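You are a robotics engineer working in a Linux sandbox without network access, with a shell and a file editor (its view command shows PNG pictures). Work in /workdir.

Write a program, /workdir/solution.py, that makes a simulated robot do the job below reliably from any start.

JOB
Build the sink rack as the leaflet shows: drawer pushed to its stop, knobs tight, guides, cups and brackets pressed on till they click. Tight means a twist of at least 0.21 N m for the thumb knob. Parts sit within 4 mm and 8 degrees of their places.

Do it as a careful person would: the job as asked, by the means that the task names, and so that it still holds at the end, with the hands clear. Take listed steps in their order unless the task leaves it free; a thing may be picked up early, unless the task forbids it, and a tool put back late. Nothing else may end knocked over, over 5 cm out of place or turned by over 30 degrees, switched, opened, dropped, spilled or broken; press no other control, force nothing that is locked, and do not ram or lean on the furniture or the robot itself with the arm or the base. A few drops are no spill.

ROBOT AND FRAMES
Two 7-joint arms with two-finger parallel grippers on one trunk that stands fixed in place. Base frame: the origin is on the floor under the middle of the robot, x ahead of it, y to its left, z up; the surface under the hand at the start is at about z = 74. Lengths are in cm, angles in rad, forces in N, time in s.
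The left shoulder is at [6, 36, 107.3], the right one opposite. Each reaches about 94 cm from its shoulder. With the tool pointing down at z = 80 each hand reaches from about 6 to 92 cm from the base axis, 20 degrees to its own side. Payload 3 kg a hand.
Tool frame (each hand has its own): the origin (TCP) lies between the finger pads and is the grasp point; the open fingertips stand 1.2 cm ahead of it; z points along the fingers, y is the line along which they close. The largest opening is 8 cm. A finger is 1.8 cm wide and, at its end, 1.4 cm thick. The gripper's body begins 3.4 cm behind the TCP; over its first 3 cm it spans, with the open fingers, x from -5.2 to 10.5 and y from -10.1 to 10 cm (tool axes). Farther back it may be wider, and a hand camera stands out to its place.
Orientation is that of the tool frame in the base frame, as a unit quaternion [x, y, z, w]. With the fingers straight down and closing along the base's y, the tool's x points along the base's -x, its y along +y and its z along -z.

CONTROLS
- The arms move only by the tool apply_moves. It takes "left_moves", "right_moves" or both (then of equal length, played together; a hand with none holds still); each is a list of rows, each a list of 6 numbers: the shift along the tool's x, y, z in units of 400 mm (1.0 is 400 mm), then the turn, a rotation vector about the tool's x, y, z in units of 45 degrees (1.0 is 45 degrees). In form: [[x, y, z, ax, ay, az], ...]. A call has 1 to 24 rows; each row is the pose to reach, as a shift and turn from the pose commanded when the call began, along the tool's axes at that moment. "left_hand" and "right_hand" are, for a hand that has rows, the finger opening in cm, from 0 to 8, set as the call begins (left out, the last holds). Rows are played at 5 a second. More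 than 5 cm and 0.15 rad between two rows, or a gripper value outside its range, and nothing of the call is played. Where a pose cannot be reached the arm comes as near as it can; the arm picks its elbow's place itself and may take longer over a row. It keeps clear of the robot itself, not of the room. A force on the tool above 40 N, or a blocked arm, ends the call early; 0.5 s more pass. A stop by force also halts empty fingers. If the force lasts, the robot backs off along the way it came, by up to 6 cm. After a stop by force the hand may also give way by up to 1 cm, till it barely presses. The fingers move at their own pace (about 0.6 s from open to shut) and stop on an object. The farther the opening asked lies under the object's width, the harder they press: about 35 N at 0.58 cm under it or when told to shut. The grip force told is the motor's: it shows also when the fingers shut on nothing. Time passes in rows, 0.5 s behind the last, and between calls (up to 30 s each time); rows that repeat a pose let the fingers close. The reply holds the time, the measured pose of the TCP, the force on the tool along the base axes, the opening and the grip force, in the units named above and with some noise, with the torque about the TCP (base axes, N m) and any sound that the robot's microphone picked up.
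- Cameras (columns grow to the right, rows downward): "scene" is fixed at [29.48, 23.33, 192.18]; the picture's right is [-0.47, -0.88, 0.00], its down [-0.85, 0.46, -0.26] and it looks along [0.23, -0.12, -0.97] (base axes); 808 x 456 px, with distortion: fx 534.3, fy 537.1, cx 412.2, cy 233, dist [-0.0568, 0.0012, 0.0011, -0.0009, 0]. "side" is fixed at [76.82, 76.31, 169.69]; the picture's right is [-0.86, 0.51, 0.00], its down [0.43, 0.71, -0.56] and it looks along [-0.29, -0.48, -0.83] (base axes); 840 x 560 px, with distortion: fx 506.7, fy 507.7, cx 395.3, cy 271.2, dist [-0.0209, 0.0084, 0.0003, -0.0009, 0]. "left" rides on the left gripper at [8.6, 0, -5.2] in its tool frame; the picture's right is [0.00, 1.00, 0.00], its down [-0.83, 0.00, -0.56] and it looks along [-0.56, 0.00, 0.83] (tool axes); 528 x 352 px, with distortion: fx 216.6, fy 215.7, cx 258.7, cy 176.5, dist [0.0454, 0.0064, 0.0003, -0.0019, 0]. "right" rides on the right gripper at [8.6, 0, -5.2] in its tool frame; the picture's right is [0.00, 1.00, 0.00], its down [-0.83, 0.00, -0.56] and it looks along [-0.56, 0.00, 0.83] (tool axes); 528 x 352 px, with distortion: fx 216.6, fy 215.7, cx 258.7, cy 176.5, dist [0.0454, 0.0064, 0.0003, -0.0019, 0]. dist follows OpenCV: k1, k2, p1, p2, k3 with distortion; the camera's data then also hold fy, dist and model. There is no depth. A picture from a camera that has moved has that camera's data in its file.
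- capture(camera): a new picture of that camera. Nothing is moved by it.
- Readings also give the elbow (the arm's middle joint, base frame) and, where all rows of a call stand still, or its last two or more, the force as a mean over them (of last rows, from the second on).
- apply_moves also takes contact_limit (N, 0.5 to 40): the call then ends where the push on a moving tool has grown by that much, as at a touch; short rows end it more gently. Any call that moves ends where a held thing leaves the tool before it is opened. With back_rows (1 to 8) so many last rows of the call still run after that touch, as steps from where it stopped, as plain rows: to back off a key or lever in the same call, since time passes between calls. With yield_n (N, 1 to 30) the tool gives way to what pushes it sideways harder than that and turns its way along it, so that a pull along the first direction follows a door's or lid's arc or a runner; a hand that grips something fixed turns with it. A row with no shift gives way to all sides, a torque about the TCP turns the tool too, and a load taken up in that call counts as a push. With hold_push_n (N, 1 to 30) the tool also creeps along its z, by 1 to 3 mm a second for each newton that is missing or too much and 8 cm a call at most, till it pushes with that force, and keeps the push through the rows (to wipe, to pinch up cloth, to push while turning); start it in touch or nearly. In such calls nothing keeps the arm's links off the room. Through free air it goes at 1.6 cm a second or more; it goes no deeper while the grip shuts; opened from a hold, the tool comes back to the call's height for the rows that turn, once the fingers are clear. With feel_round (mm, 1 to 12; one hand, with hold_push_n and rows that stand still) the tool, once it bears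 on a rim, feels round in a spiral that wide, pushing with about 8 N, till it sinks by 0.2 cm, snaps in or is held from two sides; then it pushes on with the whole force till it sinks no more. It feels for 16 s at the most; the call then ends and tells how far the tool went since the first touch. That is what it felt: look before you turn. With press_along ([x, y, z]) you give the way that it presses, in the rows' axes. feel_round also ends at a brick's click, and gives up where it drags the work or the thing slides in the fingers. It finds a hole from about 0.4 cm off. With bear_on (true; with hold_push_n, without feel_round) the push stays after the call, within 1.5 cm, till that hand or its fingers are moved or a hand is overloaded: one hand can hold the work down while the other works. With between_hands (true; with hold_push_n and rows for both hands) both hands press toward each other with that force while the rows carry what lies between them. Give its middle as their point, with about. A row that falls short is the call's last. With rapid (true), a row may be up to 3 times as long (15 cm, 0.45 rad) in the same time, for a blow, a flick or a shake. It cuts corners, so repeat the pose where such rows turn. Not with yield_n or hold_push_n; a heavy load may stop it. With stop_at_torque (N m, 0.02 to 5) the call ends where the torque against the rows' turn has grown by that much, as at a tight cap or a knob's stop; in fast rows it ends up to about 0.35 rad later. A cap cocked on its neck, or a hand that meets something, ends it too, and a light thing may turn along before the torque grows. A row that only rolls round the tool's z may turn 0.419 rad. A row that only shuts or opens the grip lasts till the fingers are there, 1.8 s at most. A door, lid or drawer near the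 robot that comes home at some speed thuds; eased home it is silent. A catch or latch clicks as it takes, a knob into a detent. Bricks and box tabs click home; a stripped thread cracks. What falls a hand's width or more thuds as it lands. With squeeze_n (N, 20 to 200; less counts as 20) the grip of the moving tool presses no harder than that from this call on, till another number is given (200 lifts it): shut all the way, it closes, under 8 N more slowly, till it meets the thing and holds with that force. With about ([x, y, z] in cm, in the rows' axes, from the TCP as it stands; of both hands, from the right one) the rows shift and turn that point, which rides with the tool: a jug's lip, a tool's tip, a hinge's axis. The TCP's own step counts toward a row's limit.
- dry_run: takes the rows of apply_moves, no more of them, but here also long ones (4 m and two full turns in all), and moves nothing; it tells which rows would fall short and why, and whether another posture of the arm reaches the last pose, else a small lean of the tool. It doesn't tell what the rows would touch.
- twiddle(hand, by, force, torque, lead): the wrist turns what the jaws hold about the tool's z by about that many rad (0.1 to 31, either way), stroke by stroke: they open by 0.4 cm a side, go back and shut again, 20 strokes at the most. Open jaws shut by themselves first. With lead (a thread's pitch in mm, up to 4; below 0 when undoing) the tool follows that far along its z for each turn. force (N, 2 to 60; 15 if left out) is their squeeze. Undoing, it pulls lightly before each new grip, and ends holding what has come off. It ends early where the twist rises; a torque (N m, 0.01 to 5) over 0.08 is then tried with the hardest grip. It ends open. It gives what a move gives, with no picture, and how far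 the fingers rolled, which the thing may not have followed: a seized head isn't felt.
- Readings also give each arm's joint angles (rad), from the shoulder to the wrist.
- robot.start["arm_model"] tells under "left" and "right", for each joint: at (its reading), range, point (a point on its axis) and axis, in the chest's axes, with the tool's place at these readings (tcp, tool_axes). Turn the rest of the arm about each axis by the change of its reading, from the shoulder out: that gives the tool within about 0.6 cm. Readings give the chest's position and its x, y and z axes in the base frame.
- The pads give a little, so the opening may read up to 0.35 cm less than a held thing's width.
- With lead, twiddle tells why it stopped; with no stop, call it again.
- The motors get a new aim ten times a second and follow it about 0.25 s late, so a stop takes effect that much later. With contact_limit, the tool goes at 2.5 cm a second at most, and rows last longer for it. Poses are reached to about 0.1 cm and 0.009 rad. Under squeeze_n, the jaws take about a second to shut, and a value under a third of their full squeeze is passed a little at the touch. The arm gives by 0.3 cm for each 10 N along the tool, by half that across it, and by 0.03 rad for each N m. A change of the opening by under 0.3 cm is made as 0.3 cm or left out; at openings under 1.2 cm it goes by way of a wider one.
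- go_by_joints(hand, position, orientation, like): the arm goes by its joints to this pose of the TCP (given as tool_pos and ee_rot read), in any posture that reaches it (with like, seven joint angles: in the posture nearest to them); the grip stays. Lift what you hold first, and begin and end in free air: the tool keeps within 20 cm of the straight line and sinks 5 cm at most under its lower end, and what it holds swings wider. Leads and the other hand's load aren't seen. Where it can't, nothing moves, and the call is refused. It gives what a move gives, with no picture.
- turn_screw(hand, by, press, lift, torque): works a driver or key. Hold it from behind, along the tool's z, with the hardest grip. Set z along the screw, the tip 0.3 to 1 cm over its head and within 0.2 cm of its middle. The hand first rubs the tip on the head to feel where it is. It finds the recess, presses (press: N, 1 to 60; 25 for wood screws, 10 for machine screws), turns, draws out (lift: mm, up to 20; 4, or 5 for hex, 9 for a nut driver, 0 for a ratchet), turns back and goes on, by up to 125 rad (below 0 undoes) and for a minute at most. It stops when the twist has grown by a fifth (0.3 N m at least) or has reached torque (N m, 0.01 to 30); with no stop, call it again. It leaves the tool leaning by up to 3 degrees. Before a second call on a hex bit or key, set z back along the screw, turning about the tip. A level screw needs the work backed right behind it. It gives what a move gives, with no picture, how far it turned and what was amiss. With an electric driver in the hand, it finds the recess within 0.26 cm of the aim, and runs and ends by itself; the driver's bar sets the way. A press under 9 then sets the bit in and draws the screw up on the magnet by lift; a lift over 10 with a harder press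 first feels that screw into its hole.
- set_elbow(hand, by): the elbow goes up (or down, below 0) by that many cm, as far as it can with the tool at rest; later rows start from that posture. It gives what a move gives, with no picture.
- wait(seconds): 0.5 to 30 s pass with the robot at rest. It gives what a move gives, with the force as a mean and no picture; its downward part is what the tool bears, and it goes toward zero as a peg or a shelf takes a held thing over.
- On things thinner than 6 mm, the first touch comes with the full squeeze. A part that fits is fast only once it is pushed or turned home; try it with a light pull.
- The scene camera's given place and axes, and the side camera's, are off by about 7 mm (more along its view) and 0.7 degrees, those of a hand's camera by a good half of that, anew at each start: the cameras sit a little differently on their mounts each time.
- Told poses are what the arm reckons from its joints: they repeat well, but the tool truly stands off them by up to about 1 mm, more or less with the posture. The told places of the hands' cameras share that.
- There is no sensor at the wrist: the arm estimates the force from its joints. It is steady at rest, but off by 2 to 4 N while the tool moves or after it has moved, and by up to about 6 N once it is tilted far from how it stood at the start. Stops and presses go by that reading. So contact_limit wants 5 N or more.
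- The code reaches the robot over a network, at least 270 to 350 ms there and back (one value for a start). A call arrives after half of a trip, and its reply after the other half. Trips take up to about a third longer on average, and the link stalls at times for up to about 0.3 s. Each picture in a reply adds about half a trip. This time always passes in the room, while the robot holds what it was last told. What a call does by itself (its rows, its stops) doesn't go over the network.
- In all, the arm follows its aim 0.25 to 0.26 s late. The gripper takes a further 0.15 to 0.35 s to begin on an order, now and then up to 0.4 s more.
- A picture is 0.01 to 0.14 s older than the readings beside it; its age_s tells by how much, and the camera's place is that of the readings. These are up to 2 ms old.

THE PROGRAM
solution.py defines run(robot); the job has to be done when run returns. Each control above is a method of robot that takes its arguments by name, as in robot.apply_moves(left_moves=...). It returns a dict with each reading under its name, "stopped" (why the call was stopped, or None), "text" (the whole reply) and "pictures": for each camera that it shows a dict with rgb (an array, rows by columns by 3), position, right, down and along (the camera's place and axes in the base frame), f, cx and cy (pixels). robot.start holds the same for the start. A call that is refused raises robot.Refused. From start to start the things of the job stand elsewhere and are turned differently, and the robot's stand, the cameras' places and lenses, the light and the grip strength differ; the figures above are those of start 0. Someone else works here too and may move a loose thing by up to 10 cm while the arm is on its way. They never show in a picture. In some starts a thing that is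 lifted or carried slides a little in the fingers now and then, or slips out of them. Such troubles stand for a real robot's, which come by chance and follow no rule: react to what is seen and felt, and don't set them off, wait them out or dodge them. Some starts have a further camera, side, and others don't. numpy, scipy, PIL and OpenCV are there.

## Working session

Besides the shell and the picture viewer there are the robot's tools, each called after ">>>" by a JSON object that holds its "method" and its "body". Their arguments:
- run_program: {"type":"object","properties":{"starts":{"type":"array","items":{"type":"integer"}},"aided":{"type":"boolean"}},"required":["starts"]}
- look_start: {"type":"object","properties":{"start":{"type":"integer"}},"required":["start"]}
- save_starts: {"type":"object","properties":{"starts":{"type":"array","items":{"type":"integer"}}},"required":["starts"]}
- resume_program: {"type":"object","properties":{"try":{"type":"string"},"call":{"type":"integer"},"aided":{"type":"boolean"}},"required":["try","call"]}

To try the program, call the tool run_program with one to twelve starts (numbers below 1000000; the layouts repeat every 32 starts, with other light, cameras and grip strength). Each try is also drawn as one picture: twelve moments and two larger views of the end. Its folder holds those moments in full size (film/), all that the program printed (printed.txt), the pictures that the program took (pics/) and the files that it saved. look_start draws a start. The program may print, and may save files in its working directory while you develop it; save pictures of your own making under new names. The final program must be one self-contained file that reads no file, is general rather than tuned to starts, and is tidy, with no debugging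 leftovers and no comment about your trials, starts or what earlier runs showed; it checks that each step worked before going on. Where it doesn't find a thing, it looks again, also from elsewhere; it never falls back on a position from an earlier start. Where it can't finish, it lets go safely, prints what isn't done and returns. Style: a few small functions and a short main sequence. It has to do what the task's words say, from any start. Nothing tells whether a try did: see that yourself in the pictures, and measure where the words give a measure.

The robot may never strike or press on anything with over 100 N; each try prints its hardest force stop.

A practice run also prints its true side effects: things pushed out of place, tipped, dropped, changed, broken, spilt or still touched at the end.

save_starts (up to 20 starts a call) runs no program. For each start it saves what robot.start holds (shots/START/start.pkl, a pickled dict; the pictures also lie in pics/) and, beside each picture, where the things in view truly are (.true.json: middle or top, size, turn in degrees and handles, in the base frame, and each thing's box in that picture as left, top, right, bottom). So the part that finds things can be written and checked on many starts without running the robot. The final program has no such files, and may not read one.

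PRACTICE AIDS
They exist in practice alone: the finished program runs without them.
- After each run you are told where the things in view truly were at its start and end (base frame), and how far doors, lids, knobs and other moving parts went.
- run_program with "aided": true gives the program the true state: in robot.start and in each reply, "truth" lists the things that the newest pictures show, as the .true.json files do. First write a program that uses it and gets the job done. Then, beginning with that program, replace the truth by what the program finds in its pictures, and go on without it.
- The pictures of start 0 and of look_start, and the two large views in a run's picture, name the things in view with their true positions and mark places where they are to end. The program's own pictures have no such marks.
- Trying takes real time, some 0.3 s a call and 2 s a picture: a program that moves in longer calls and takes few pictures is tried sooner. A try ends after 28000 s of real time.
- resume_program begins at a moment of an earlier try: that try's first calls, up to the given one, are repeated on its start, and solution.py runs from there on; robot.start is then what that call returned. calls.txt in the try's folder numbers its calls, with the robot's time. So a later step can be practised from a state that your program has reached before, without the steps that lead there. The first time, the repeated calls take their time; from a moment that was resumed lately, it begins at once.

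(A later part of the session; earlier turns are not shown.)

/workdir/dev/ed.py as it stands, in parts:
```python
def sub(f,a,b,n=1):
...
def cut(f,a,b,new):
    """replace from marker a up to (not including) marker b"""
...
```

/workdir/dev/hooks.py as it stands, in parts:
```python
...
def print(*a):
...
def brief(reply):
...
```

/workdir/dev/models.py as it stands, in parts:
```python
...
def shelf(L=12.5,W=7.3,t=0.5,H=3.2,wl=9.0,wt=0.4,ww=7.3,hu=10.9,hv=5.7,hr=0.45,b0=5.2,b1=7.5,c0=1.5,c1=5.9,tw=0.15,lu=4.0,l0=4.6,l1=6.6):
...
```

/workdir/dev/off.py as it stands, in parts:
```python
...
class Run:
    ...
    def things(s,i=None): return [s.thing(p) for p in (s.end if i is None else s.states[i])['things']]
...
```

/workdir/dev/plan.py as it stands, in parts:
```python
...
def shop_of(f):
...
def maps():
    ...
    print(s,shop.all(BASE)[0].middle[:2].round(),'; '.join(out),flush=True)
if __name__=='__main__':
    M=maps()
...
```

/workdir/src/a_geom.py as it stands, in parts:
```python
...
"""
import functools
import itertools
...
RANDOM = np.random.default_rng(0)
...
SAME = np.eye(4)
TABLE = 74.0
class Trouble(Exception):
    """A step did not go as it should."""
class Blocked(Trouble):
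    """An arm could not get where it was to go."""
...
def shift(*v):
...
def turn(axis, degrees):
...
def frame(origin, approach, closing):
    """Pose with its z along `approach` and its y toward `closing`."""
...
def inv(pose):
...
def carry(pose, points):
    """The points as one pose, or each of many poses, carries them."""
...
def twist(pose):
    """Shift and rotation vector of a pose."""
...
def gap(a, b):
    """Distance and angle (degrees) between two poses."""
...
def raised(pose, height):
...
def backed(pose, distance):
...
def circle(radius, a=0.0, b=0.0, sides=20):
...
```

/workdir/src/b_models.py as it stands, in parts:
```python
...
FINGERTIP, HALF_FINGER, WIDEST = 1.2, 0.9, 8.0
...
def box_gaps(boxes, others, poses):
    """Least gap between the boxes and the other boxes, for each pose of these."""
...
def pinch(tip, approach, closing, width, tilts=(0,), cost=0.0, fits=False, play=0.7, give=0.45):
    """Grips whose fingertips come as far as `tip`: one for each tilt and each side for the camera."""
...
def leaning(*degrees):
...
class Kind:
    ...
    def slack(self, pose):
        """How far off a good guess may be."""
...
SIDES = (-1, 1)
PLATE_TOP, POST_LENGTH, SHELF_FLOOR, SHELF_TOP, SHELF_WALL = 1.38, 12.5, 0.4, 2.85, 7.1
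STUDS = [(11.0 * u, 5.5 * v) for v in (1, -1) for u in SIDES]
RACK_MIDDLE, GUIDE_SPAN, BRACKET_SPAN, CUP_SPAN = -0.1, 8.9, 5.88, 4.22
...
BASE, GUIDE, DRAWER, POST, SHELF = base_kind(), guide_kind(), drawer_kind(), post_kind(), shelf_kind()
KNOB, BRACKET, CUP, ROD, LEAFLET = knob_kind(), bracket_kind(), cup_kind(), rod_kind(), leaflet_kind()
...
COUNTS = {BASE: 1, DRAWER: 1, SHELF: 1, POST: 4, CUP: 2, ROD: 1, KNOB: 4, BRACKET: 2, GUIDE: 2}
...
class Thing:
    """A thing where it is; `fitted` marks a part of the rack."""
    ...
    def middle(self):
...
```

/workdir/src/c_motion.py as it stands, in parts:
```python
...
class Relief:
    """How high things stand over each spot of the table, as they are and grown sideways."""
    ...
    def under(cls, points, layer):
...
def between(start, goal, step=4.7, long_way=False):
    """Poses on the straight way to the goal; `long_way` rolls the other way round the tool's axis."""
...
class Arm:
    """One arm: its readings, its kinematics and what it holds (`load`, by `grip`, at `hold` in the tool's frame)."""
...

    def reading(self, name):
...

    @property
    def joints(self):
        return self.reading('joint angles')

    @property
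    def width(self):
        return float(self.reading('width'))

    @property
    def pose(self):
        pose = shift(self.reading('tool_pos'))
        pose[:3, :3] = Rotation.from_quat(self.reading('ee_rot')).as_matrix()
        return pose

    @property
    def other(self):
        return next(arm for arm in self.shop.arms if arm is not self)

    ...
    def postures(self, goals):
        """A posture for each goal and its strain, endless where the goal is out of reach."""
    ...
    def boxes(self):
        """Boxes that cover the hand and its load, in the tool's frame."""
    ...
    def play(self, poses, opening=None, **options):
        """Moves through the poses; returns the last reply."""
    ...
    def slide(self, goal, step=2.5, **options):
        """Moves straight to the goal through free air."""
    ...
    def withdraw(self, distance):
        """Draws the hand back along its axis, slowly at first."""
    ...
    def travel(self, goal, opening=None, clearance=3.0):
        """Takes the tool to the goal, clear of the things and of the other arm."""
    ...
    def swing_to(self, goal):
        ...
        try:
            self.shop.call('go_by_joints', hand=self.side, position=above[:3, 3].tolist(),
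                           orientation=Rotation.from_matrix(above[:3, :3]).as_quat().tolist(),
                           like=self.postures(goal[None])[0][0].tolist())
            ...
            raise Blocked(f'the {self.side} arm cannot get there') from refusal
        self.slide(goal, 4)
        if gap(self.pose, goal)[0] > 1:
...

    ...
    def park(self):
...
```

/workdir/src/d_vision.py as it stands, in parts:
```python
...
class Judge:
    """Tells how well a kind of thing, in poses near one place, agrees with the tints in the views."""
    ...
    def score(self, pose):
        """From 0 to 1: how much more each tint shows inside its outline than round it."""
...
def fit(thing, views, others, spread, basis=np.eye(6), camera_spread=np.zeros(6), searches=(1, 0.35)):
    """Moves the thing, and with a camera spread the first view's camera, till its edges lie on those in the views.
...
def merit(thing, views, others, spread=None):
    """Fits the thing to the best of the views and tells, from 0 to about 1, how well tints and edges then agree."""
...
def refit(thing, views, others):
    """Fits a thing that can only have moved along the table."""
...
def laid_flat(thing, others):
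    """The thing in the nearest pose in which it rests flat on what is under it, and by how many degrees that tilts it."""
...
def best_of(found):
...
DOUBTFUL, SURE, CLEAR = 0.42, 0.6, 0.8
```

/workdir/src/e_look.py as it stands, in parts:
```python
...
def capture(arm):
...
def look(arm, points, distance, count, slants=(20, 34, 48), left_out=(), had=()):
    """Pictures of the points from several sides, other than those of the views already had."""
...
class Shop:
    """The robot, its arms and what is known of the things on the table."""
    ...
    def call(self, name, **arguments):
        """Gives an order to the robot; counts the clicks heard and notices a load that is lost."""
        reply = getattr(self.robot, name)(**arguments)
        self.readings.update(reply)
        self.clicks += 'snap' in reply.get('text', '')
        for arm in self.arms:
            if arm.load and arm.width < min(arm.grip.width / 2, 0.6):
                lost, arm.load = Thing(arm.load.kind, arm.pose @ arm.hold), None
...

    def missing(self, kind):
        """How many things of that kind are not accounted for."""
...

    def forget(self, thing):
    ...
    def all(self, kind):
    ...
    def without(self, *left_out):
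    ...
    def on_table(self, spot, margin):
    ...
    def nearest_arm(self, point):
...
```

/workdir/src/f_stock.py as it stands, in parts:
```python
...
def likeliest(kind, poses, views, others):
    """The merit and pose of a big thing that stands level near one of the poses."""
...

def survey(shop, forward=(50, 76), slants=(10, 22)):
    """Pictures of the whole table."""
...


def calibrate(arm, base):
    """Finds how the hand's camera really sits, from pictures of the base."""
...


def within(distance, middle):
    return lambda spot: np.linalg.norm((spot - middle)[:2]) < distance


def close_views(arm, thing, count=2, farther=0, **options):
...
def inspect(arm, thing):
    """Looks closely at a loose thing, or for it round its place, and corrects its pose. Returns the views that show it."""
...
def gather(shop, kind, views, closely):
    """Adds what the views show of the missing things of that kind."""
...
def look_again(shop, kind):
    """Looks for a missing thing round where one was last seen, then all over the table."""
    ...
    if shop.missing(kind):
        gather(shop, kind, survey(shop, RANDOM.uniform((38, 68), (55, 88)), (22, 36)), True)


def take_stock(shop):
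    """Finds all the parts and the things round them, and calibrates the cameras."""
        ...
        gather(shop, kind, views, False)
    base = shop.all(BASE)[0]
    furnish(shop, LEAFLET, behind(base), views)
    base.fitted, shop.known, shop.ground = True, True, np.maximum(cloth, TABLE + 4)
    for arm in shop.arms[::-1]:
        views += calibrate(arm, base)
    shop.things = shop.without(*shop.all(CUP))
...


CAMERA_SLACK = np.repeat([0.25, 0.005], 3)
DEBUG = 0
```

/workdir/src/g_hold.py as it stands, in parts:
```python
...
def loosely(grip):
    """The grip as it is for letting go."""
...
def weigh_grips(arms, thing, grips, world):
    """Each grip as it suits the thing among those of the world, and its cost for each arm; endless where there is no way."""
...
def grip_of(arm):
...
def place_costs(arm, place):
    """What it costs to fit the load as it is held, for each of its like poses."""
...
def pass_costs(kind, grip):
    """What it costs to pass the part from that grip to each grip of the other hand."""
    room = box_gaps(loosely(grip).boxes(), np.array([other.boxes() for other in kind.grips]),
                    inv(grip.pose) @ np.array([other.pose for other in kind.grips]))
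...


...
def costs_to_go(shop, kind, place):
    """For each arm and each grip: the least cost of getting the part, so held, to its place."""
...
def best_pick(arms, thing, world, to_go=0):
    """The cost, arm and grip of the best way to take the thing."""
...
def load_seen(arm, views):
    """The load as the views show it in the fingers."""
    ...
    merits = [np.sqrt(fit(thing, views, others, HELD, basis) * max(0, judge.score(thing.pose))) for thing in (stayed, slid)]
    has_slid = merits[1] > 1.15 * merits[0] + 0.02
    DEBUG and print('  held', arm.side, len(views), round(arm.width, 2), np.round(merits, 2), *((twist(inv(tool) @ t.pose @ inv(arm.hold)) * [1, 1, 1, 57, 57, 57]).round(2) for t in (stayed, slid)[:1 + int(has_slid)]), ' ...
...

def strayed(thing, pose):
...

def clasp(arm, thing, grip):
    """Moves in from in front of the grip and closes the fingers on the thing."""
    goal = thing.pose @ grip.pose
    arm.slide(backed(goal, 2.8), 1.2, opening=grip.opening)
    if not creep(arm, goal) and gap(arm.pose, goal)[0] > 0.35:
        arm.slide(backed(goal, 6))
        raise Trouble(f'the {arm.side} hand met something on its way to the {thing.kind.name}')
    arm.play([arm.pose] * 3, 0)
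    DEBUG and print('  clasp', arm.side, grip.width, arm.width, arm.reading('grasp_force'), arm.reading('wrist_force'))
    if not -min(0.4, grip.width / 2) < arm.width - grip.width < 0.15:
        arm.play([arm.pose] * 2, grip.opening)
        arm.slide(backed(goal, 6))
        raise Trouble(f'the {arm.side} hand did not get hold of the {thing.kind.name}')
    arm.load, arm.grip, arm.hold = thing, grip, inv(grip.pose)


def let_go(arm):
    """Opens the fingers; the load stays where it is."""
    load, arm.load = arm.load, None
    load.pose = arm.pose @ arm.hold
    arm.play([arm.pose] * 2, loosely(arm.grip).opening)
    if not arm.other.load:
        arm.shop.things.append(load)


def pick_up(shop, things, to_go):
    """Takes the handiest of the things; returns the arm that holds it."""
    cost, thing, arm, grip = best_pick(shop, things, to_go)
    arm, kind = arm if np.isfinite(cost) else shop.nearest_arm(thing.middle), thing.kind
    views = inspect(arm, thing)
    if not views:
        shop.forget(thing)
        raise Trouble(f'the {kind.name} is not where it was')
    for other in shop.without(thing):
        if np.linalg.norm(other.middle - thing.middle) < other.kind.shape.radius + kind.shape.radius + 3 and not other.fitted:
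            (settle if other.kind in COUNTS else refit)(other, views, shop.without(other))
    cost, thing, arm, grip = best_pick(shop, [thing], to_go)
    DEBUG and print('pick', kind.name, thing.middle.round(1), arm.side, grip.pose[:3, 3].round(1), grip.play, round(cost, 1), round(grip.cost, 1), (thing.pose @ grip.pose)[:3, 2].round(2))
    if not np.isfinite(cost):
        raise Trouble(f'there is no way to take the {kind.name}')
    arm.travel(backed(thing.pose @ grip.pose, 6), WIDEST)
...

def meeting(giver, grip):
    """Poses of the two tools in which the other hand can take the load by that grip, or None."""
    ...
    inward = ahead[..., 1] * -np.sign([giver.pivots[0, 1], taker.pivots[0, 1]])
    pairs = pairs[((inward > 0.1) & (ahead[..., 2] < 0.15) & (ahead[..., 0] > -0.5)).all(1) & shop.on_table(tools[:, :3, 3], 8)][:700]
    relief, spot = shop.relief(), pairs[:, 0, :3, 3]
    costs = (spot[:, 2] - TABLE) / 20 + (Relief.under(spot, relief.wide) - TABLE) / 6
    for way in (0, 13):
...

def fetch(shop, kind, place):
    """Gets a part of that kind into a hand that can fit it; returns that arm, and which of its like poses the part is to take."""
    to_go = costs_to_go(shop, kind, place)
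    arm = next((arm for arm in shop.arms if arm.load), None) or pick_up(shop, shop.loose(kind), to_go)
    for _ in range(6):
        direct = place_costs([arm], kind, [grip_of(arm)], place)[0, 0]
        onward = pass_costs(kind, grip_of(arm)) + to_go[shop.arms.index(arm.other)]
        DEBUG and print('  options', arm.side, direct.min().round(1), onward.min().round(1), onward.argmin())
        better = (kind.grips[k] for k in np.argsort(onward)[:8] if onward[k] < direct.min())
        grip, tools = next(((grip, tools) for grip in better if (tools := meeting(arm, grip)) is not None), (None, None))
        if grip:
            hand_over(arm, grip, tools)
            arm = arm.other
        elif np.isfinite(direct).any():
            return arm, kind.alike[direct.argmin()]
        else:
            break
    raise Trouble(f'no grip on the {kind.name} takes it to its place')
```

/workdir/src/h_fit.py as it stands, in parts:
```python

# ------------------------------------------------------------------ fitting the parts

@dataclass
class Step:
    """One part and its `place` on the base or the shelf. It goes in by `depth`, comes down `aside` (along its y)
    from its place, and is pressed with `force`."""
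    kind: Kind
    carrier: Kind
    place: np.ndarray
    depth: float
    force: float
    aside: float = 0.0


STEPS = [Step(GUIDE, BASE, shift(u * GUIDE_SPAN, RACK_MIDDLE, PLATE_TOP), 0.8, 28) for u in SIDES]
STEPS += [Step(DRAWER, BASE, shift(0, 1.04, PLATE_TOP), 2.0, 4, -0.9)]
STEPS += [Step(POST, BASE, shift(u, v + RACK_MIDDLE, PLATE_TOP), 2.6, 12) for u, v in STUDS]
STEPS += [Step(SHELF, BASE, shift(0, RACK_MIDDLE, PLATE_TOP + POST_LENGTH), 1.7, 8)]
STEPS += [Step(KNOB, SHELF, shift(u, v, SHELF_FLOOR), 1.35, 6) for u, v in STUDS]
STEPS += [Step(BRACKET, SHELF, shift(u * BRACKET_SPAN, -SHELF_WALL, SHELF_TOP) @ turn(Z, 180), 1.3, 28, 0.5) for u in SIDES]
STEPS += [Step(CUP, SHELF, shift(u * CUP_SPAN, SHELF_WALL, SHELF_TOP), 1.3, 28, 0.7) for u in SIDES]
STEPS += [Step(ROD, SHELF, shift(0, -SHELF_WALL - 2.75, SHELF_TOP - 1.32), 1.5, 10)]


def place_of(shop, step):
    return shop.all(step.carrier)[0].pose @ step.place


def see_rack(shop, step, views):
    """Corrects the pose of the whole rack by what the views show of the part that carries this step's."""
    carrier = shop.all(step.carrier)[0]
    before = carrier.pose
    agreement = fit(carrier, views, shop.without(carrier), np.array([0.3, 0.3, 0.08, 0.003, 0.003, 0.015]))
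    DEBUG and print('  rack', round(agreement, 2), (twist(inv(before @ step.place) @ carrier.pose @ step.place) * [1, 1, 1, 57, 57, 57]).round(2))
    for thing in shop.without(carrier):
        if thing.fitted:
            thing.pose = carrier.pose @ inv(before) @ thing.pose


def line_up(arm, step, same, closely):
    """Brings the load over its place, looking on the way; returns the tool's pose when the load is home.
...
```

```bash
cd /workdir/dev; python - <<'EOF'
from ed import *
G='g_hold.py'
sub(G,"has_slid = merits[1] > 1.15 * merits[0] + 0.02","has_slid = merits[1] > max(0.3, 1.15 * merits[0] + 0.02)")
cut(G,'def clasp','def meeting','''def clasp(arm, thing, grip):
    """Moves in from in front of the grip and closes the fingers on the thing. A shallow grip goes as deep as it can."""
    goal = thing.pose @ grip.pose
    arm.slide(backed(goal, 2.8), 1.2, opening=grip.opening)
    if not (creep(arm, goal) if grip.give > 0.3 else creep(arm, backed(goal, 0.6)) and creep(arm, backed(goal, -0.25), 0.12, 7)):
        arm.slide(backed(arm.pose, 0.12))
    for _ in range(2):
        short = -(inv(goal) @ arm.pose)[2, 3]
        if short > min(grip.give, 0.3) + 0.2 or not arm.play([arm.pose] * 3, 0)['stopped']:
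            break
    DEBUG and print('  clasp', arm.side, grip.width, arm.width, arm.reading('grasp_force'), arm.reading('wrist_force'), round(short, 2))
    if not -min(0.4, grip.width / 2) < arm.width - grip.width < 0.15 or arm.reading('grasp_force') < 20:
        arm.play([arm.pose] * 2, grip.opening)
        arm.slide(backed(goal, 6), 1)
        raise Trouble(f'the {arm.side} hand did not get hold of the {thing.kind.name}')
    arm.load, arm.grip, arm.hold = thing, grip, inv(backed(grip.pose, short))


def let_go(arm):
    """Opens the fingers; the load stays where it is."""
    load, arm.load = arm.load, None
    load.pose = arm.pose @ arm.hold
    if not arm.other.load:
        arm.shop.things.append(load)
    arm.play([arm.pose] * 2, loosely(arm.grip).opening)


def press(arm, force, poses=(), rows=12, **options):
    """Pushes straight down with that force, and keeps the push through the poses."""
    reply = arm.play([arm.pose] * rows + list(poses), hold_push_n=force, press_along=(-arm.pose[2, :3]).tolist(), **options)
    DEBUG and print('  press', force, options, brief(reply))
    return reply


def come_before(arm, thing, grip, views):
    """Brings the open hand in front of the grip, and corrects the thing's pose by a last picture."""
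    arm.travel(backed(thing.pose @ grip.pose, 6), WIDEST)
    view, before, others = capture(arm), thing.pose, arm.shop.without(thing)
    worth = merit(Thing(thing.kind, before), [view], others)
    DEBUG and print('  front', round(worth, 2))
    if worth < DOUBTFUL:
        raise Trouble(f'the {thing.kind.name} has moved')
    merit(thing, views + [view], others, thing.kind.slack(before) * (0.5, 0.5, 0.3, 0.1, 0.1, 0.5))
    DEBUG and print('  shift', np.round(gap(before, thing.pose), 2))


def pick_up(shop, thing, views, to_go=0):
    """Lifts the thing that the views show; returns the arm that holds it."""
    cost, arm, grip = best_pick(shop.arms, thing, shop.things, to_go)
    DEBUG and print('pick', thing.kind.name, thing.middle.round(1), arm.side, grip.pose[:3, 3].round(1), grip.width, grip.play, round(cost, 1), round(grip.cost, 1), round(grip.give, 2), (thing.pose @ grip.pose)[:3, 2].round(2))
    if np.isinf(cost):
        raise Trouble(f'there is no way to take the {thing.kind.name}')
    come_before(arm, thing, grip, views)
    clasp(arm, thing, grip)
    shop.things.remove(thing)
    arm.slide(raised(arm.pose, 2.5), 0.6)
    arm.slide(raised(arm.pose, 3))
    DEBUG and load_seen(arm, [capture(arm)])
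    return arm


# ------------------------------------------------------------------ moving things to where they can be taken

AWKWARD = 6.0


def open_places(arm, world):
    """Poses in which the arm can lay its load on a flat, free part of the table; the roomiest first."""
    shop, kind, count = arm.shop, arm.load.kind, 4000
    relief = Relief(world, shop.ground)
    ways = np.array([turn(Z, yaw) @ rest @ same for rest in kind.rests for same in kind.alike for yaw in range(0, 360, 15)])
    upright = -(ways @ inv(arm.hold))[:, 2, 2]
    poses = ways[RANDOM.choice(np.flatnonzero(upright >= upright.max() - 0.05), count)]
    spots = RANDOM.uniform((30, -70), (85, 80), (count, 2))
    floors, corners = Relief.under(spots, relief.top), carry(poses, kind.shape.corners)
    poses[:, :3, 3] = np.c_[spots, floors - corners[..., 2].min(1)]
    points = carry(poses, kind.shape.points[::len(kind.shape.points) // 40])
    free = (floors < TABLE + 0.5) & (Relief.under(points, relief.wide).max(1) < floors + 0.05) & shop.on_table(points, 4.5).all(1)
    costs = Relief.under(spots, relief.crowding) + np.linalg.norm(spots - shop.base.middle[:2], axis=1) / 12
    poses, costs = poses[free], costs[free]
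    costs += arm.costs(poses @ inv(arm.hold), relief)[0] if free.any() else 0
    return [poses[k] for k in np.argsort(costs)[:40] if np.isfinite(costs[k])]


def put_down(arm, later=(), to_go=0):
    """Lays the load where it is easily taken again, also among the things as they will stand later."""
    shop, kind = arm.shop, arm.load.kind
    poses = (pose for pose in open_places(arm, [*shop.things, *later])
             if np.isfinite(weigh_grips([arm], Thing(kind, raised(pose, 0.2)), [grip_of(arm)], shop.things)[1]).all())
    poses = sorted(itertools.islice(poses, 10), key=lambda pose: best_pick(shop.arms, Thing(kind, pose), later or shop.things, to_go)[0] // 1)
    for pose in poses[:3]:
        DEBUG and print('put down', kind.name, pose[:3, 3].round(1))
        tool = pose @ inv(arm.hold)
        arm.travel(raised(tool, 2.5))
        if not (creep(arm, raised(tool, 0.6)) and creep(arm, raised(tool, -0.7), 0.15, 6)):
            let_go(arm)
            return arm.withdraw(6)
    raise Trouble(f'there is no room to lay the {kind.name} down')


def pins(thing):
    """Grips that press with shut fingers on the top of the thing."""
    height = Relief.under(thing.middle[:2] + circle(0.9), Relief([thing], np.zeros(Relief.SIZE)).top).max()
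    grips = [grip for yaw in range(0, 180, 30)
             for grip in pinch(np.r_[thing.middle[:2], height], -Z, turn(Z, yaw)[:3, 1], 0, leaning(20, 35), play=0, give=0.15)]
    return [replace(grip, pose=inv(thing.pose) @ grip.pose) for grip in grips]


def free_ways(shop, thing, others):
    """Shifts by which the thing can slide without meeting anything, rolling or nearing the table's edge; the shortest first."""
    relief, points = Relief(others, shop.ground), carry(thing.pose, thing.kind.shape.points)
    axis = None if thing.kind.spin is None else thing.pose[:3, :3] @ thing.kind.spin

    def caught(way):
        return (Relief.under(points + way, relief.top) > points[:, 2] + 0.3).mean()

    def free(way):
        rolls = axis is not None and abs(axis[2]) < 0.8 and abs(np.cross(axis, way)[2]) > 1
        return not rolls and caught(way) <= caught(0) * (np.linalg.norm(way) < 2.5) and shop.on_table(points + way, 2.5).all()

    headings = [turn(Z, heading)[:3, 0] for heading in range(0, 360, 15)]
    for distance in range(1, 23):
        headings = [heading for heading in headings if free(distance * heading)]
        if distance in (2, 4, 6, 9, 13, 17, 22):
            yield from sorted((distance * heading for heading in headings), key=lambda way: Relief.under(thing.middle + way, relief.crowding))[:8]


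def drag(shop, thing, views, wanted):
    """Draws the thing along the table, under the shut fingers, to the nearest place that is wanted. Tells whether there is one."""
    others = [other for other in shop.without(thing) if not (thing.fitted and other.fitted)]
    grips, costs = weigh_grips(shop.arms, thing, pins(thing), shop.things)
    for way in free_ways(shop, thing, others) if np.isfinite(costs).any() else ():
        moved = [Thing(thing.kind, shift(way * part) @ thing.pose) for part in (0.35, 0.7, 1)]
        goal = laid_flat(moved[-1], others)[0]
        total = costs + (sum(weigh_grips(shop.arms, stage, grips, others)[1] for stage in moved) if wanted(goal) else np.inf)
        if np.isfinite(total).any():
            side, k = np.unravel_index(total.argmin(), total.shape)
            DEBUG and print('drag', thing.kind.name, thing.middle.round(1), way.round(1), (thing.pose @ grips[k].pose)[:3, 2].round(2))
            draw_along(shop.arms[side], thing, grips[k], views, way)
            return True
    return False


def draw_along(arm, thing, pin, views, way):
    come_before(arm, thing, pin, views)
    tool = thing.pose @ pin.pose
    arm.slide(backed(tool, 2.8), 1.2, opening=0)
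    if creep(arm, raised(tool, 0.7)) and not creep(arm, raised(tool, -0.5), 0.15, 6):
        press(arm, 16 if thing.kind is BASE else 7, between(arm.pose, shift(way) @ arm.pose, 0.35), 3)
        arm.shop.move(thing, shift(way) @ thing.pose)
    arm.withdraw(6)


def scrutinise(shop, thing):
    """Looks closely at the thing and corrects its pose and those of its neighbours; returns the views."""
    views = inspect(shop.nearest_arm(thing.middle), thing)
    if not views:
        shop.forget(thing)
        raise Trouble(f'the {thing.kind.name} is not where it was')
    for other in shop.without(thing):
        if np.linalg.norm(other.middle - thing.middle) < other.kind.shape.radius + thing.kind.shape.radius + 3 and not other.fitted:
            (settle if other.kind in COUNTS else refit)(other, views, shop.without(other))
    return views


def free_up(shop, thing):
    """Looks at the thing and, if no grip on it is easy, drags it clear or takes a neighbour away. Returns views of it."""
    def ease(trial, *gone):
        return best_pick(shop.arms, trial, shop.without(thing, *gone))[0]

    views = scrutinise(shop, thing)
    cost = ease(thing)
    if cost < AWKWARD or not drag(shop, thing, views, lambda goal: ease(goal) < AWKWARD - 1.5):
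        loose = [other for other in shop.without(thing) if other.kind in COUNTS and not other.fitted and np.isinf(cost)]
        in_way = next((other for other in loose if within(16, thing.middle)(other.middle) and ease(thing, other) < np.inf), None)
        if not in_way:
            return views
        put_down(pick_up(shop, in_way, scrutinise(shop, in_way)), finished(shop))
    return scrutinise(shop, thing)


def take(shop, kind, to_go):
    """Takes the handiest loose part of that kind by a grip that leads to its place; returns the arm that holds it."""
    for _ in range(3):
        thing = min(shop.loose(kind), key=lambda thing: min(best_pick(shop.arms, thing, shop.things, to_go)[0], 40) + RANDOM.random())
        views = free_up(shop, thing)
        cost, _, grip = best_pick(shop.arms, thing, shop.things, to_go)
        if np.isfinite(cost) and grip.cost < max(AWKWARD, best_pick(shop.arms, thing, shop.things)[0] + 2):
            break
        put_down(pick_up(shop, thing, views), to_go=to_go)
    return pick_up(shop, thing, views, to_go)


# ------------------------------------------------------------------ passing from hand to hand

''')
sub(G,"costs = (spot[:, 2] - TABLE) / 20 + (Relief.under(spot, relief.wide) - TABLE) / 6","costs = (spot[:, 2] - TABLE) / 20 + Relief.under(spot, relief.crowding) / 3")
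sub(G,"shop.on_table(tools[:, :3, 3], 8)","shop.on_table(tools[:, :3, 3], 10)")
cut(G,'def fetch',None,'''def fetch(shop, kind, place):
    """Gets a part of that kind into a hand that can fit it; returns that arm, and which of its like poses the part is to take."""
    to_go = costs_to_go(shop, kind, place)
    if np.isinf(to_go).all():
        raise Trouble(f'no hand can reach the place of the {kind.name}')
    arm = shop.holder or take(shop, kind, to_go)
    for _ in range(6):
        direct, onward = place_costs(arm, place), pass_costs(kind, grip_of(arm)) + to_go[shop.arms.index(arm.other)]
        DEBUG and print('  options', arm.side, direct.min().round(1), onward.min().round(1), onward.argmin())
        better = (kind.grips[k] for k in np.argsort(onward)[:8] if onward[k] < direct.min())
        grip, tools = next(((grip, tools) for grip in better if (tools := meeting(arm, grip)) is not None), (None, None))
        if grip:
            hand_over(arm, grip, tools)
            arm = arm.other
        elif np.isfinite(direct).any():
            return arm, kind.alike[direct.argmin()]
        else:
            break
    put_down(arm, to_go=to_go)
    raise Trouble(f'that grip on the {kind.name} does not take it to its place')
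''')
sub(G,"box_gaps(loosely(grip).boxes()","box_gaps(loosely(grip).boxes()")
E='e_look.py'
sub(E,'''        reply = getattr(self.robot, name)(**arguments)
''','''        try:
            reply = getattr(self.robot, name)(**arguments)
        except self.robot.Refused as refusal:
            raise Blocked(f'the robot refused: {refusal}') from refusal
''')
sub(E,'''    def missing(self, kind):''','''    @property
    def base(self):
        return self.all(BASE)[0]

    @property
    def holder(self):
        return next((arm for arm in self.arms if arm.load), None)

    def move(self, thing, pose):
        """Notes a new pose of the thing; the parts of the rack move together."""
        change = pose @ inv(thing.pose)
        for other in self.things:
            if other is thing or thing.fitted and other.fitted:
                other.pose = change @ other.pose

    def missing(self, kind):''')
cut('c_motion.py',"        try:\n            self.shop.call('go_by_joints'","        self.slide(goal, 4)",'''        self.shop.call('go_by_joints', hand=self.side, position=above[:3, 3].tolist(), like=self.postures(goal[None])[0][0].tolist(),
                       orientation=Rotation.from_matrix(above[:3, :3]).as_quat().tolist())
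''')
F='f_stock.py'
cut(F,'def survey','def calibrate','''def survey(shop, forward=(50, 76), sideways=((12, 35, 58), (10, -15, -40)), distance=33, slants=(10, 22)):
    """Pictures of the whole table."""
    views = []
    for arm, columns in zip(shop.arms, sideways):
        for k, y in enumerate(columns):
            for x in forward[::(-1) ** k]:
                views += look(arm, (x, y, TABLE), distance, 1, slants)
    return views


''')
cut(F,'def calibrate','def within','''def calibrate(arm):
    """Finds how the hand's camera really sits, from pictures of the base; returns these."""
    base, others = arm.shop.base, arm.shop.without(arm.shop.base)
    for _ in range(3):
        views = look(arm, carry(base.pose, [(u, v, 2) for u, v in STUDS]), 19, 5, (8, 30, 48))
        for reach in (1, 1.5, 1):
            trial, arm.camera_fix, agreement = Thing(BASE, base.pose), SAME, 0
            for _ in range(2 * (len(views) > 3)):
                trial.pose[2, 3] = TABLE
                agreement = fit(trial, views, others, BASE.slack(base.pose) * (reach, reach, 0.2, 0.5, 0.5, reach), camera_spread=CAMERA_SLACK)
            DEBUG and print(arm.side, len(views), round(agreement, 2), (twist(arm.camera_fix) * [1, 1, 1, 57, 57, 57]).round(2), trial.middle.round(2))
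            if agreement > 0.33:
                base.pose = trial.pose
                return views
        arm.camera_fix = SAME
        inspect(arm, base)
    raise Trouble(f'the {arm.side} camera cannot be calibrated')


''')
sub(F,'''        gather(shop, kind, survey(shop, RANDOM.uniform((38, 68), (55, 88)), (22, 36)), True)''',
'''        forward = np.arange(RANDOM.uniform(36, 46), 92, 16)
        sideways = np.array([(14, 31, 48, 65), (2, -15, -32, -49)]) + RANDOM.uniform(-6, 6)
        gather(shop, kind, survey(shop, forward, sideways, 21, (5, 15, 28)), True)''')
sub(F,'''    base = shop.all(BASE)[0]
    furnish''','''    base = shop.base
    furnish''')
sub(F,"views += calibrate(arm, base)","views += calibrate(arm)")
open('/workdir/src/h_fit.py','w').write('''

# ------------------------------------------------------------------ fitting the parts

@dataclass(eq=False)
class Step:
    """One part and its `place` on the base. It goes in by `depth`, comes down `aside` (along its y) from its place,
    and is pressed with `force`; `carrier` is what it sits on."""
    kind: Kind
    carrier: Kind
    place: np.ndarray
    depth: float
    force: float
    aside: float = 0.0


PLATE, UPPER = (shift(0, RACK_MIDDLE, PLATE_TOP + height) for height in (0, POST_LENGTH))
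STEPS = [Step(GUIDE, BASE, PLATE @ shift(u * GUIDE_SPAN, 0, 0), 0.8, 28) for u in SIDES]
STEPS += [Step(DRAWER, BASE, PLATE @ shift(0, 1.14, 0), 2.0, 4, -0.9)]
STEPS += [Step(POST, BASE, PLATE @ shift(u, v, 0), 2.6, 12) for u, v in STUDS]
STEPS += [Step(SHELF, BASE, UPPER, 1.7, 8)]
STEPS += [Step(KNOB, SHELF, UPPER @ shift(u, v, SHELF_FLOOR), 1.35, 6) for u, v in STUDS]
STEPS += [Step(BRACKET, SHELF, UPPER @ shift(u * BRACKET_SPAN, -SHELF_WALL, SHELF_TOP) @ turn(Z, 180), 1.3, 30, 0.5) for u in SIDES]
STEPS += [Step(CUP, SHELF, UPPER @ shift(u * CUP_SPAN, SHELF_WALL, SHELF_TOP), 1.3, 30, 0.7) for u in SIDES]
STEPS += [Step(ROD, SHELF, UPPER @ shift(0, -SHELF_WALL - 2.75, SHELF_TOP - 1.32), 1.5, 6)]
SMALL, CLICKING, TIGHT = (KNOB, BRACKET, CUP, ROD), (GUIDE, BRACKET, CUP), 0.35


def place_of(shop, step):
    return shop.base.pose @ step.place


def finished(shop):
    """The finished rack, and the things that will still lie round it once the shelf is on."""
    left = [thing for thing in shop.things if not thing.fitted and (thing.kind in SMALL or thing.kind not in COUNTS)]
    return left + [shop.base] + [Thing(step.kind, place_of(shop, step), True) for step in STEPS]


def make_room(shop):
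    """Sets aside the small parts that the rack would hem in."""
    for thing in [thing for kind in SMALL for thing in shop.loose(kind) if within(30, shop.base.middle)(thing.middle)]:
        later = finished(shop)
        unbuilt = [other for other in later if not other.fitted or other.kind is BASE]
        cost = best_pick(shop.arms, thing, later)[0]
        if cost > AWKWARD - 1.5 and (cost > best_pick(shop.arms, thing, unbuilt)[0] + 1 or within(22, shop.base.middle)(thing.middle)):
            with allowing_trouble():
                put_down(pick_up(shop, thing, free_up(shop, thing)), [other for other in later if other is not thing])
            if shop.holder:
                put_down(shop.holder)


def bring_within_reach(shop):
    """Draws the base nearer if a knob would be beyond the arms' reach."""
    def farthest(base):
        studs = carry(base.pose, [(u, v, 0) for u, v in STUDS])
        return max(np.linalg.norm((stud - shop.nearest_arm(stud).pivots[0])[:2]) for stud in studs)

    for _ in range(3):
        if farthest(shop.base) < 79.5 or not drag(shop, shop.base, [], lambda goal: farthest(goal) < 79):
            return
        find_rack(shop.nearest_arm(shop.base.middle), BASE)


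def find_rack(arm, carrier):
    """Looks for the rack round where it stood, by its base or its shelf."""
    shop, part = arm.shop, arm.shop.all(carrier)[0]
    views = close_views(arm, part, 3, 3)
    poses = [shift(x, y, 0) @ part.pose @ turn(Z, yaw) for x in range(-10, 11, 2) for y in range(-10, 11, 2) for yaw in range(-24, 25, 8)]
    stayed = Thing(carrier, part.pose)
    found = [(1.1 * refit(stayed, views, shop.without(part)), stayed.pose)]
    worth, pose = best_of(found + [likeliest(carrier, poses, views, [thing for thing in shop.things if not thing.fitted])])
    DEBUG and print('find rack', round(found[0][0], 2), round(worth, 2), pose is None or np.round(gap(pose, part.pose), 2))
    if worth < SURE:
        raise Trouble('the rack is not to be seen where it stood')
    shop.move(part, pose)
    see_rack(shop, carrier, views)


def see_rack(shop, carrier, views):
    """Corrects the pose of the rack by what the views show of its base or its shelf. Tells whether they agree with it."""
    part = shop.all(carrier)[0]
    seen = Thing(carrier, part.pose)
    agreement = fit(seen, views, shop.without(part), np.array([0.3, 0.3, 0.08, 0.003, 0.003, 0.015]))
    DEBUG and print('  rack', round(agreement, 2), round(Judge(carrier, seen.middle, views, shop.without(part)).score(seen.pose), 2), (twist(inv(part.pose) @ seen.pose) * [1, 1, 1, 57, 57, 57]).round(2))
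    if agreement > 0.2:
        shop.move(part, seen.pose)
    return agreement > 0.24


def line_up(arm, step, same, closely):
    """Brings the load over its place, looking on the way; returns the tool's pose when the load is home.
    The other hand looks too if asked to, or if the load seems to have slid."""
    def tool(height, aside):
        return place_of(shop, step) @ shift(0, aside, height) @ same @ inv(arm.hold)

    def look_down():
        views.append(capture(arm))
        views[-1].hands.append(Thing(step.kind, arm.pose @ arm.hold))

    shop, views = arm.shop, []
    arm.travel(tool(step.depth + 4.5, step.aside))
    look_down()
    if not see_rack(shop, step.carrier, views):
        find_rack(arm, step.carrier)
        arm.travel(tool(step.depth + 4.5, step.aside))
        views.clear()
        look_down()
    load = views[0].hands.pop()
    if closely or strayed(load_seen(arm, views), load.pose) > 0.2:
        views += close_views(arm.other, load, 1 + (step.kind is SHELF), 1, slants=(40, 55, 68), had=views)
        change = see_load(arm, views)
        arm.other.park()
        if change > 0.4 and np.isinf(place_costs(arm, place_of(shop, step))).all():
            raise Trouble(f'the {step.kind.name} has slid in the fingers')
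        load = arm.load
    for view in views:
        view.hands.append(load)
    creep(arm, tool(step.depth + 1.0, step.aside), 0.7, 10)
    look_down()
    see_rack(shop, step.carrier, views)
    creep(arm, tool(step.depth + 0.3, min(0, step.aside)), 0.7, 10)
    DEBUG and capture(arm)
    return tool(0, min(0, step.aside))


def sink(arm, home):
    """Lowers the load till it bears; returns how high over its place it is then."""
    creep(arm, raised(home, -0.2), 0.2, 7)
    DEBUG and print('  height', (arm.pose - home)[:3, 3].round(2))
    return (arm.pose - home)[2, 3]


def between_ribs(arm, home, along):
    """Tries a hook at some places along the wall and leaves it where it sinks deepest."""
    def tried(offset):
        goal = shift(along * offset) @ home
        arm.play(between(arm.pose, raised(arm.pose, 0.35), 0.2) + [raised(goal, 0.75)] * 2)
        return sink(arm, goal) + 0.25 * abs(offset)

    heights, clicks = {0: (arm.pose - home)[2, 3]}, arm.shop.clicks
    for offset in (0.17, -0.17, 0.34, -0.34):
        if arm.shop.clicks == clicks and (len(heights) < 3 or heights[0] > min(heights.values()) - 1e-6 > heights[offset / 2] - 0.12):
            heights[offset] = tried(offset)
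    if arm.shop.clicks == clicks:
        tried(min(heights, key=heights.get))


def lower(arm, step, home):
    """Lowers the load, feels for the way in where it catches, and presses it home. Tells whether it went in."""
    def height():
        return (arm.pose - home)[2, 3]

    shop, clicks = arm.shop, arm.shop.clicks
    caught = 0.92 if step.kind is KNOB else step.depth - 0.35
    if sink(arm, home) > caught:
        press(arm, 10, rows=4, feel_round=4)
        home = raised(arm.pose, -height())
    if height() > caught or step.kind is KNOB:
        return height() < caught
    if step.kind in (BRACKET, CUP) and shop.clicks == clicks:
        between_ribs(arm, home, place_of(shop, step)[:3, 0])
    for force in (step.force / 2, step.force, step.force) if step.kind in CLICKING else (step.force,):
        if shop.clicks == clicks:
            press(arm, force)
    DEBUG and print('  height', (arm.pose - home)[:3, 3].round(2))
    return shop.clicks > clicks if step.kind in CLICKING else height() < 0.3


def seat(arm, step, same):
    """Puts the load into its place; the drawer is pushed to its stop."""
    for attempt in range(3):
        if lower(arm, step, line_up(arm, step, same, attempt > 0 or step.kind is SHELF)):
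            break
        DEBUG and capture(arm)
        arm.slide(raised(arm.pose, step.depth + 1), 0.5)
    else:
        put_down(arm)
        raise Trouble(f'the {step.kind.name} does not go into its place')
    if step.kind is DRAWER:
        creep(arm, shift(place_of(arm.shop, step)[:3, 1] * (0.2 - step.aside)) @ raised(arm.pose, 0.03), 0.2, 8)
    DEBUG and capture(arm)


def tighten(arm, step):
    """Screws down the knob that the hand has set on its stud, till it is tight."""
    shop, knob = arm.shop, arm.load
    knob.pose, arm.load = arm.pose @ arm.hold, None
    shop.things.append(knob)
    for angle in (3.1, 10, 12, 12, 12, 12):
        reply = shop.call('twiddle', hand=arm.side, by=angle, force=20, torque=TIGHT, lead=0.3)
        DEBUG and print('  twiddle', brief(reply), arm.reading('ft_torque'), arm.reading('wrist_force'), arm.width, arm.joints[6])
        views, place = [capture(arm)], place_of(shop, step)
        worth = merit(knob, views, shop.without(knob), np.array([0.1, 0.1, 0.3, 0.01, 0.01, 0]))
        DEBUG and print('  knob', round(worth, 2), carry(inv(place), knob.pose[:3, 3]).round(2), carry(inv(place), arm.pose[:3, 3]).round(2))
        if reply['stopped']:
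            break
        arm.slide(frame(carry(place, (0, 0, 2.7 + FINGERTIP)), -Z, arm.pose[:3, 1]), 0.4)
    return 'torque asked for' in (reply['stopped'] or '')


def sits_right(arm, step, thing, same):
    """Whether the pictures show the part in its place."""
    shop, views = arm.shop, [capture(arm)]
    for count in (1, 2):
        views += close_views(arm, thing, count, had=views)
        see_rack(shop, step.carrier, views)
        home = Thing(step.kind, place_of(shop, step) @ same)
        thing.pose = home.pose
        worth = merit(thing, views, shop.without(thing))
        distance, angle = np.linalg.norm(thing.middle - home.middle), step.kind.angle(thing.pose, home.pose)
        DEBUG and print('check', step.kind.name, round(worth, 2), shop.clicks, (twist(inv(home.pose) @ thing.pose) * [1, 1, 1, 57, 57, 57]).round(2), round(distance, 2), round(angle, 1))
        if worth > DOUBTFUL and distance < 0.35 + 0.3 * (step.kind in CLICKING) and angle < 7:
            thing.pose, thing.fitted = home.pose, True
            return True
    return False


def mount(shop, step):
    """Fetches the part of that step, fits it and checks it."""
    if shop.missing(step.kind) and not shop.loose(step.kind) and not shop.holder:
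        look_again(shop, step.kind)
    if not shop.loose(step.kind) and not shop.holder:
        raise Trouble(f'a {step.kind.name} is nowhere to be seen')
    arm, same = fetch(shop, step.kind, place_of(shop, step))
    thing = arm.load
    seat(arm, step, same)
    if step.kind is KNOB:
        fast = tighten(arm, step)
    else:
        fast = let_go(arm) or True
    arm.withdraw(6)
    if not (sits_right(arm, step, thing, same) and fast):
        thing.fitted = False
        raise Trouble(f'the {step.kind.name} does not sit right')


# ------------------------------------------------------------------ the job

@contextlib.contextmanager
def allowing_trouble():
    try:
        yield
    except Trouble as trouble:
        print(trouble)


def persist(shop, step):
    """Does the step, trying again where something goes wrong. Tells whether it is done."""
    for _ in range(6):
        with allowing_trouble():
            if shop.holder and shop.holder.load.kind is not step.kind:
                put_down(shop.holder, finished(shop))
            if step.carrier is BASE and not shop.holder:
                make_room(shop)
            if step.kind in (GUIDE, DRAWER) and not shop.holder:
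                bring_within_reach(shop)
            mount(shop, step)
            return True
    return False


def stand_clear(shop):
    """Lays down what is still held and takes both hands away from the rack."""
    if shop.holder:
        with allowing_trouble():
            put_down(shop.holder)
    for arm in shop.arms:
        with allowing_trouble():
            arm.park()


def run(robot):
    shop, steps = Shop(robot), list(STEPS)
    with allowing_trouble():
        take_stock(shop)
        while steps and persist(shop, steps[0]):
            steps.pop(0)
    stand_clear(shop)
    print('Not fitted: ' + ', '.join(step.kind.name for step in steps) if steps else 'The rack is built.')
''')
sub('a_geom.py','import functools','import contextlib\nimport functools')
EOF
cat > sim.py <<'EOF'
"""plays the planner on saved maps, with the motions faked"""
from plan import *
import lib; g=vars(lib); LOG=[]
def f_scrut(shop,thing): return []
def f_pick(shop,thing,views,to_go=0):
    cost,arm,grip=best_pick(shop.arms,thing,shop.things,to_go)
    if np.isinf(cost): raise Trouble('NO WAY %s %s'%(thing.kind.name,thing.middle.round(1)))
    if grip.cost>4.5 or cost>14: LOG.append('%s%s w%.1f c%.0f/%.0f'%(thing.kind.name,thing.middle[:2].round(),grip.width,grip.cost,cost))
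    shop.things.remove(thing); arm.load,arm.grip,arm.hold=thing,grip,inv(grip.pose); return arm
def f_draw(arm,thing,pin,views,way):
    LOG.append('DRAG %s%s by %s'%(thing.kind.name,thing.middle[:2].round(),way[:2].round())); arm.shop.move(thing,laid_flat(Thing(thing.kind,shift(way)@thing.pose),arm.shop.without(thing))[0].pose)
_goal=[None]
def f_travel(self,goal,*a): _goal[0]=goal
def f_creep(arm,goal,*a): return False
def f_let(arm):
    t,arm.load=arm.load,None; m=t.middle; t.pose=raised(_goal[0],-2.5)@arm.hold; arm.shop.things.append(t); LOG.append('aside %s%s>%s'%(t.kind.name,m[:2].round(),t.middle[:2].round()))
def f_mount(shop,step):
    place=place_of(shop,step)
    if not shop.loose(step.kind): LOG.append('-'+step.kind.name); shop.things.append(Thing(step.kind,place,True)); return
    tg=costs_to_go(shop,step.kind,place)
    if np.isinf(tg).all(): raise Trouble('NOPLACE')
    arm=take(shop,step.kind,tg); t,arm.load=arm.load,None; t.pose,t.fitted=place,True; shop.things.append(t)
Arm.travel=f_travel; Arm.withdraw=lambda *a:None
g.update(scrutinise=f_scrut,pick_up=f_pick,draw_along=f_draw,creep=f_creep,let_go=f_let,mount=f_mount,find_rack=lambda *a:None,print=lambda *a:LOG.append('!'+str(a[0])) if '!'+str(a[0]) not in LOG else None)
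def go(s,f):
    shop=shop_of(f); LOG.clear(); t=time.process_time()
    for x in list(shop.things):
        if x.middle[0]>105: shop.things.remove(x)
        elif x.kind in COUNTS and not x.fitted:
            fl,a=laid_flat(x,shop.without(x))
            if a<6 and abs(fl.middle[2]-x.middle[2])<.3: x.pose=fl.pose
    for k,step in enumerate(STEPS):
        if not persist(shop,step):
            LOG.append('FAILED %d'%k); shop.things.remove(shop.loose(step.kind)[0]); shop.things.append(Thing(step.kind,place_of(shop,step),True))
    print(s,'(%.0fs)'%(time.process_time()-t),'; '.join(LOG).replace('.]',']').replace('. ',' ').replace('[ ','['),flush=True)
if __name__=='__main__':
    M=maps()
    for s in ([int(a) for a in sys.argv[1:]] or M): go(s,M[s])
EOF
(timeout 550 python sim.py 1 3 4 5 6 7 8 9 11) > /tmp/p1.txt 2>&1 & (timeout 550 python sim.py 12 14 15 17 18 19 20 22 23) > /tmp/p2.txt 2>&1; wait; cat /tmp/p1.txt /tmp/p2.txt
```

```text
1 (19s) DRAG guide[70 -33] by [2 -6]; DRAG guide[71 -23] by [-0 -17]; -knob; -knob; -knob; bracket[52 -44] w1.1 c5/16; !NO WAY rod [44.5 -36   75.1]; FAILED 16
3 (15s) aside knob[45  9]>[40 21]; aside bracket[51 -13]>[78 -39]; aside cup[43 -4]>[65 -42]
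4 (11s) -guide; bracket[74 -13] w1.1 c3/17
5 (12s) aside cup[54 -13]>[81 47]; knob[60 41] w1.6 c5/9; bracket[90 -29] w2.0 c2/16
6 (14s) aside cup[45 -22]>[59 36]
Traceback (most recent call last):
  File "/workdir/dev/sim.py", line 38, in <module>
    for s in ([int(a) for a in sys.argv[1:]] or M): go(s,M[s])
                                                    ~~^^^^^^^^
  File "/workdir/dev/sim.py", line 34, in go
    LOG.append('FAILED %d'%k); shop.things.remove(shop.loose(step.kind)[0]); shop.things.append(Thing(step.kind,place_of(shop,step),True))
                                                  ~~~~~~~~~~~~~~~~~~~~~^^^
IndexError: list index out of range
12 (19s) aside bracket[69 -7]>[38 10]; aside cup[41 -15]>[74 -48]; -guide
14 (13s) 
/workdir/src/g_hold.py:216: RuntimeWarning: invalid value encountered in scalar floor_divide
  poses = sorted(itertools.islice(poses, 10), key=lambda pose: best_pick(shop.arms, Thing(kind, pose), later or shop.things, to_go)[0] // 1)
15 (15s) aside cup[49 -2]>[49 -2]; aside cup[49 -2]>[47 -0]; -guide
17 (15s) aside knob[54 25]>[51 27]; guide[75 -32] w7.6 c6/9; DRAG guide[83 -23] by [1 -1]
18 (9s) DRAG guide[69 -7] by [-1  2]; -guide; -post; -knob; -bracket; -cup; -cup
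19 (12s) aside cup[53  1]>[69 64]; -guide; -guide
20 (13s) guide[59 -11] w7.6 c5/14; -guide; bracket[54  1] w4.3 c4/20; DRAG bracket[50 -34] by [-1 -2]; bracket[50 -36] w2.0 c4/17
22 (14s) DRAG guide[77  5] by [-4  1]; -guide; bracket[57 -29] w2.0 c4/17
23 (17s) aside knob[61 17]>[52  9]; aside bracket[83 -4]>[84 -49]; aside cup[58 -19]>[72 54]; guide[83 -40] w7.6 c5/16
```

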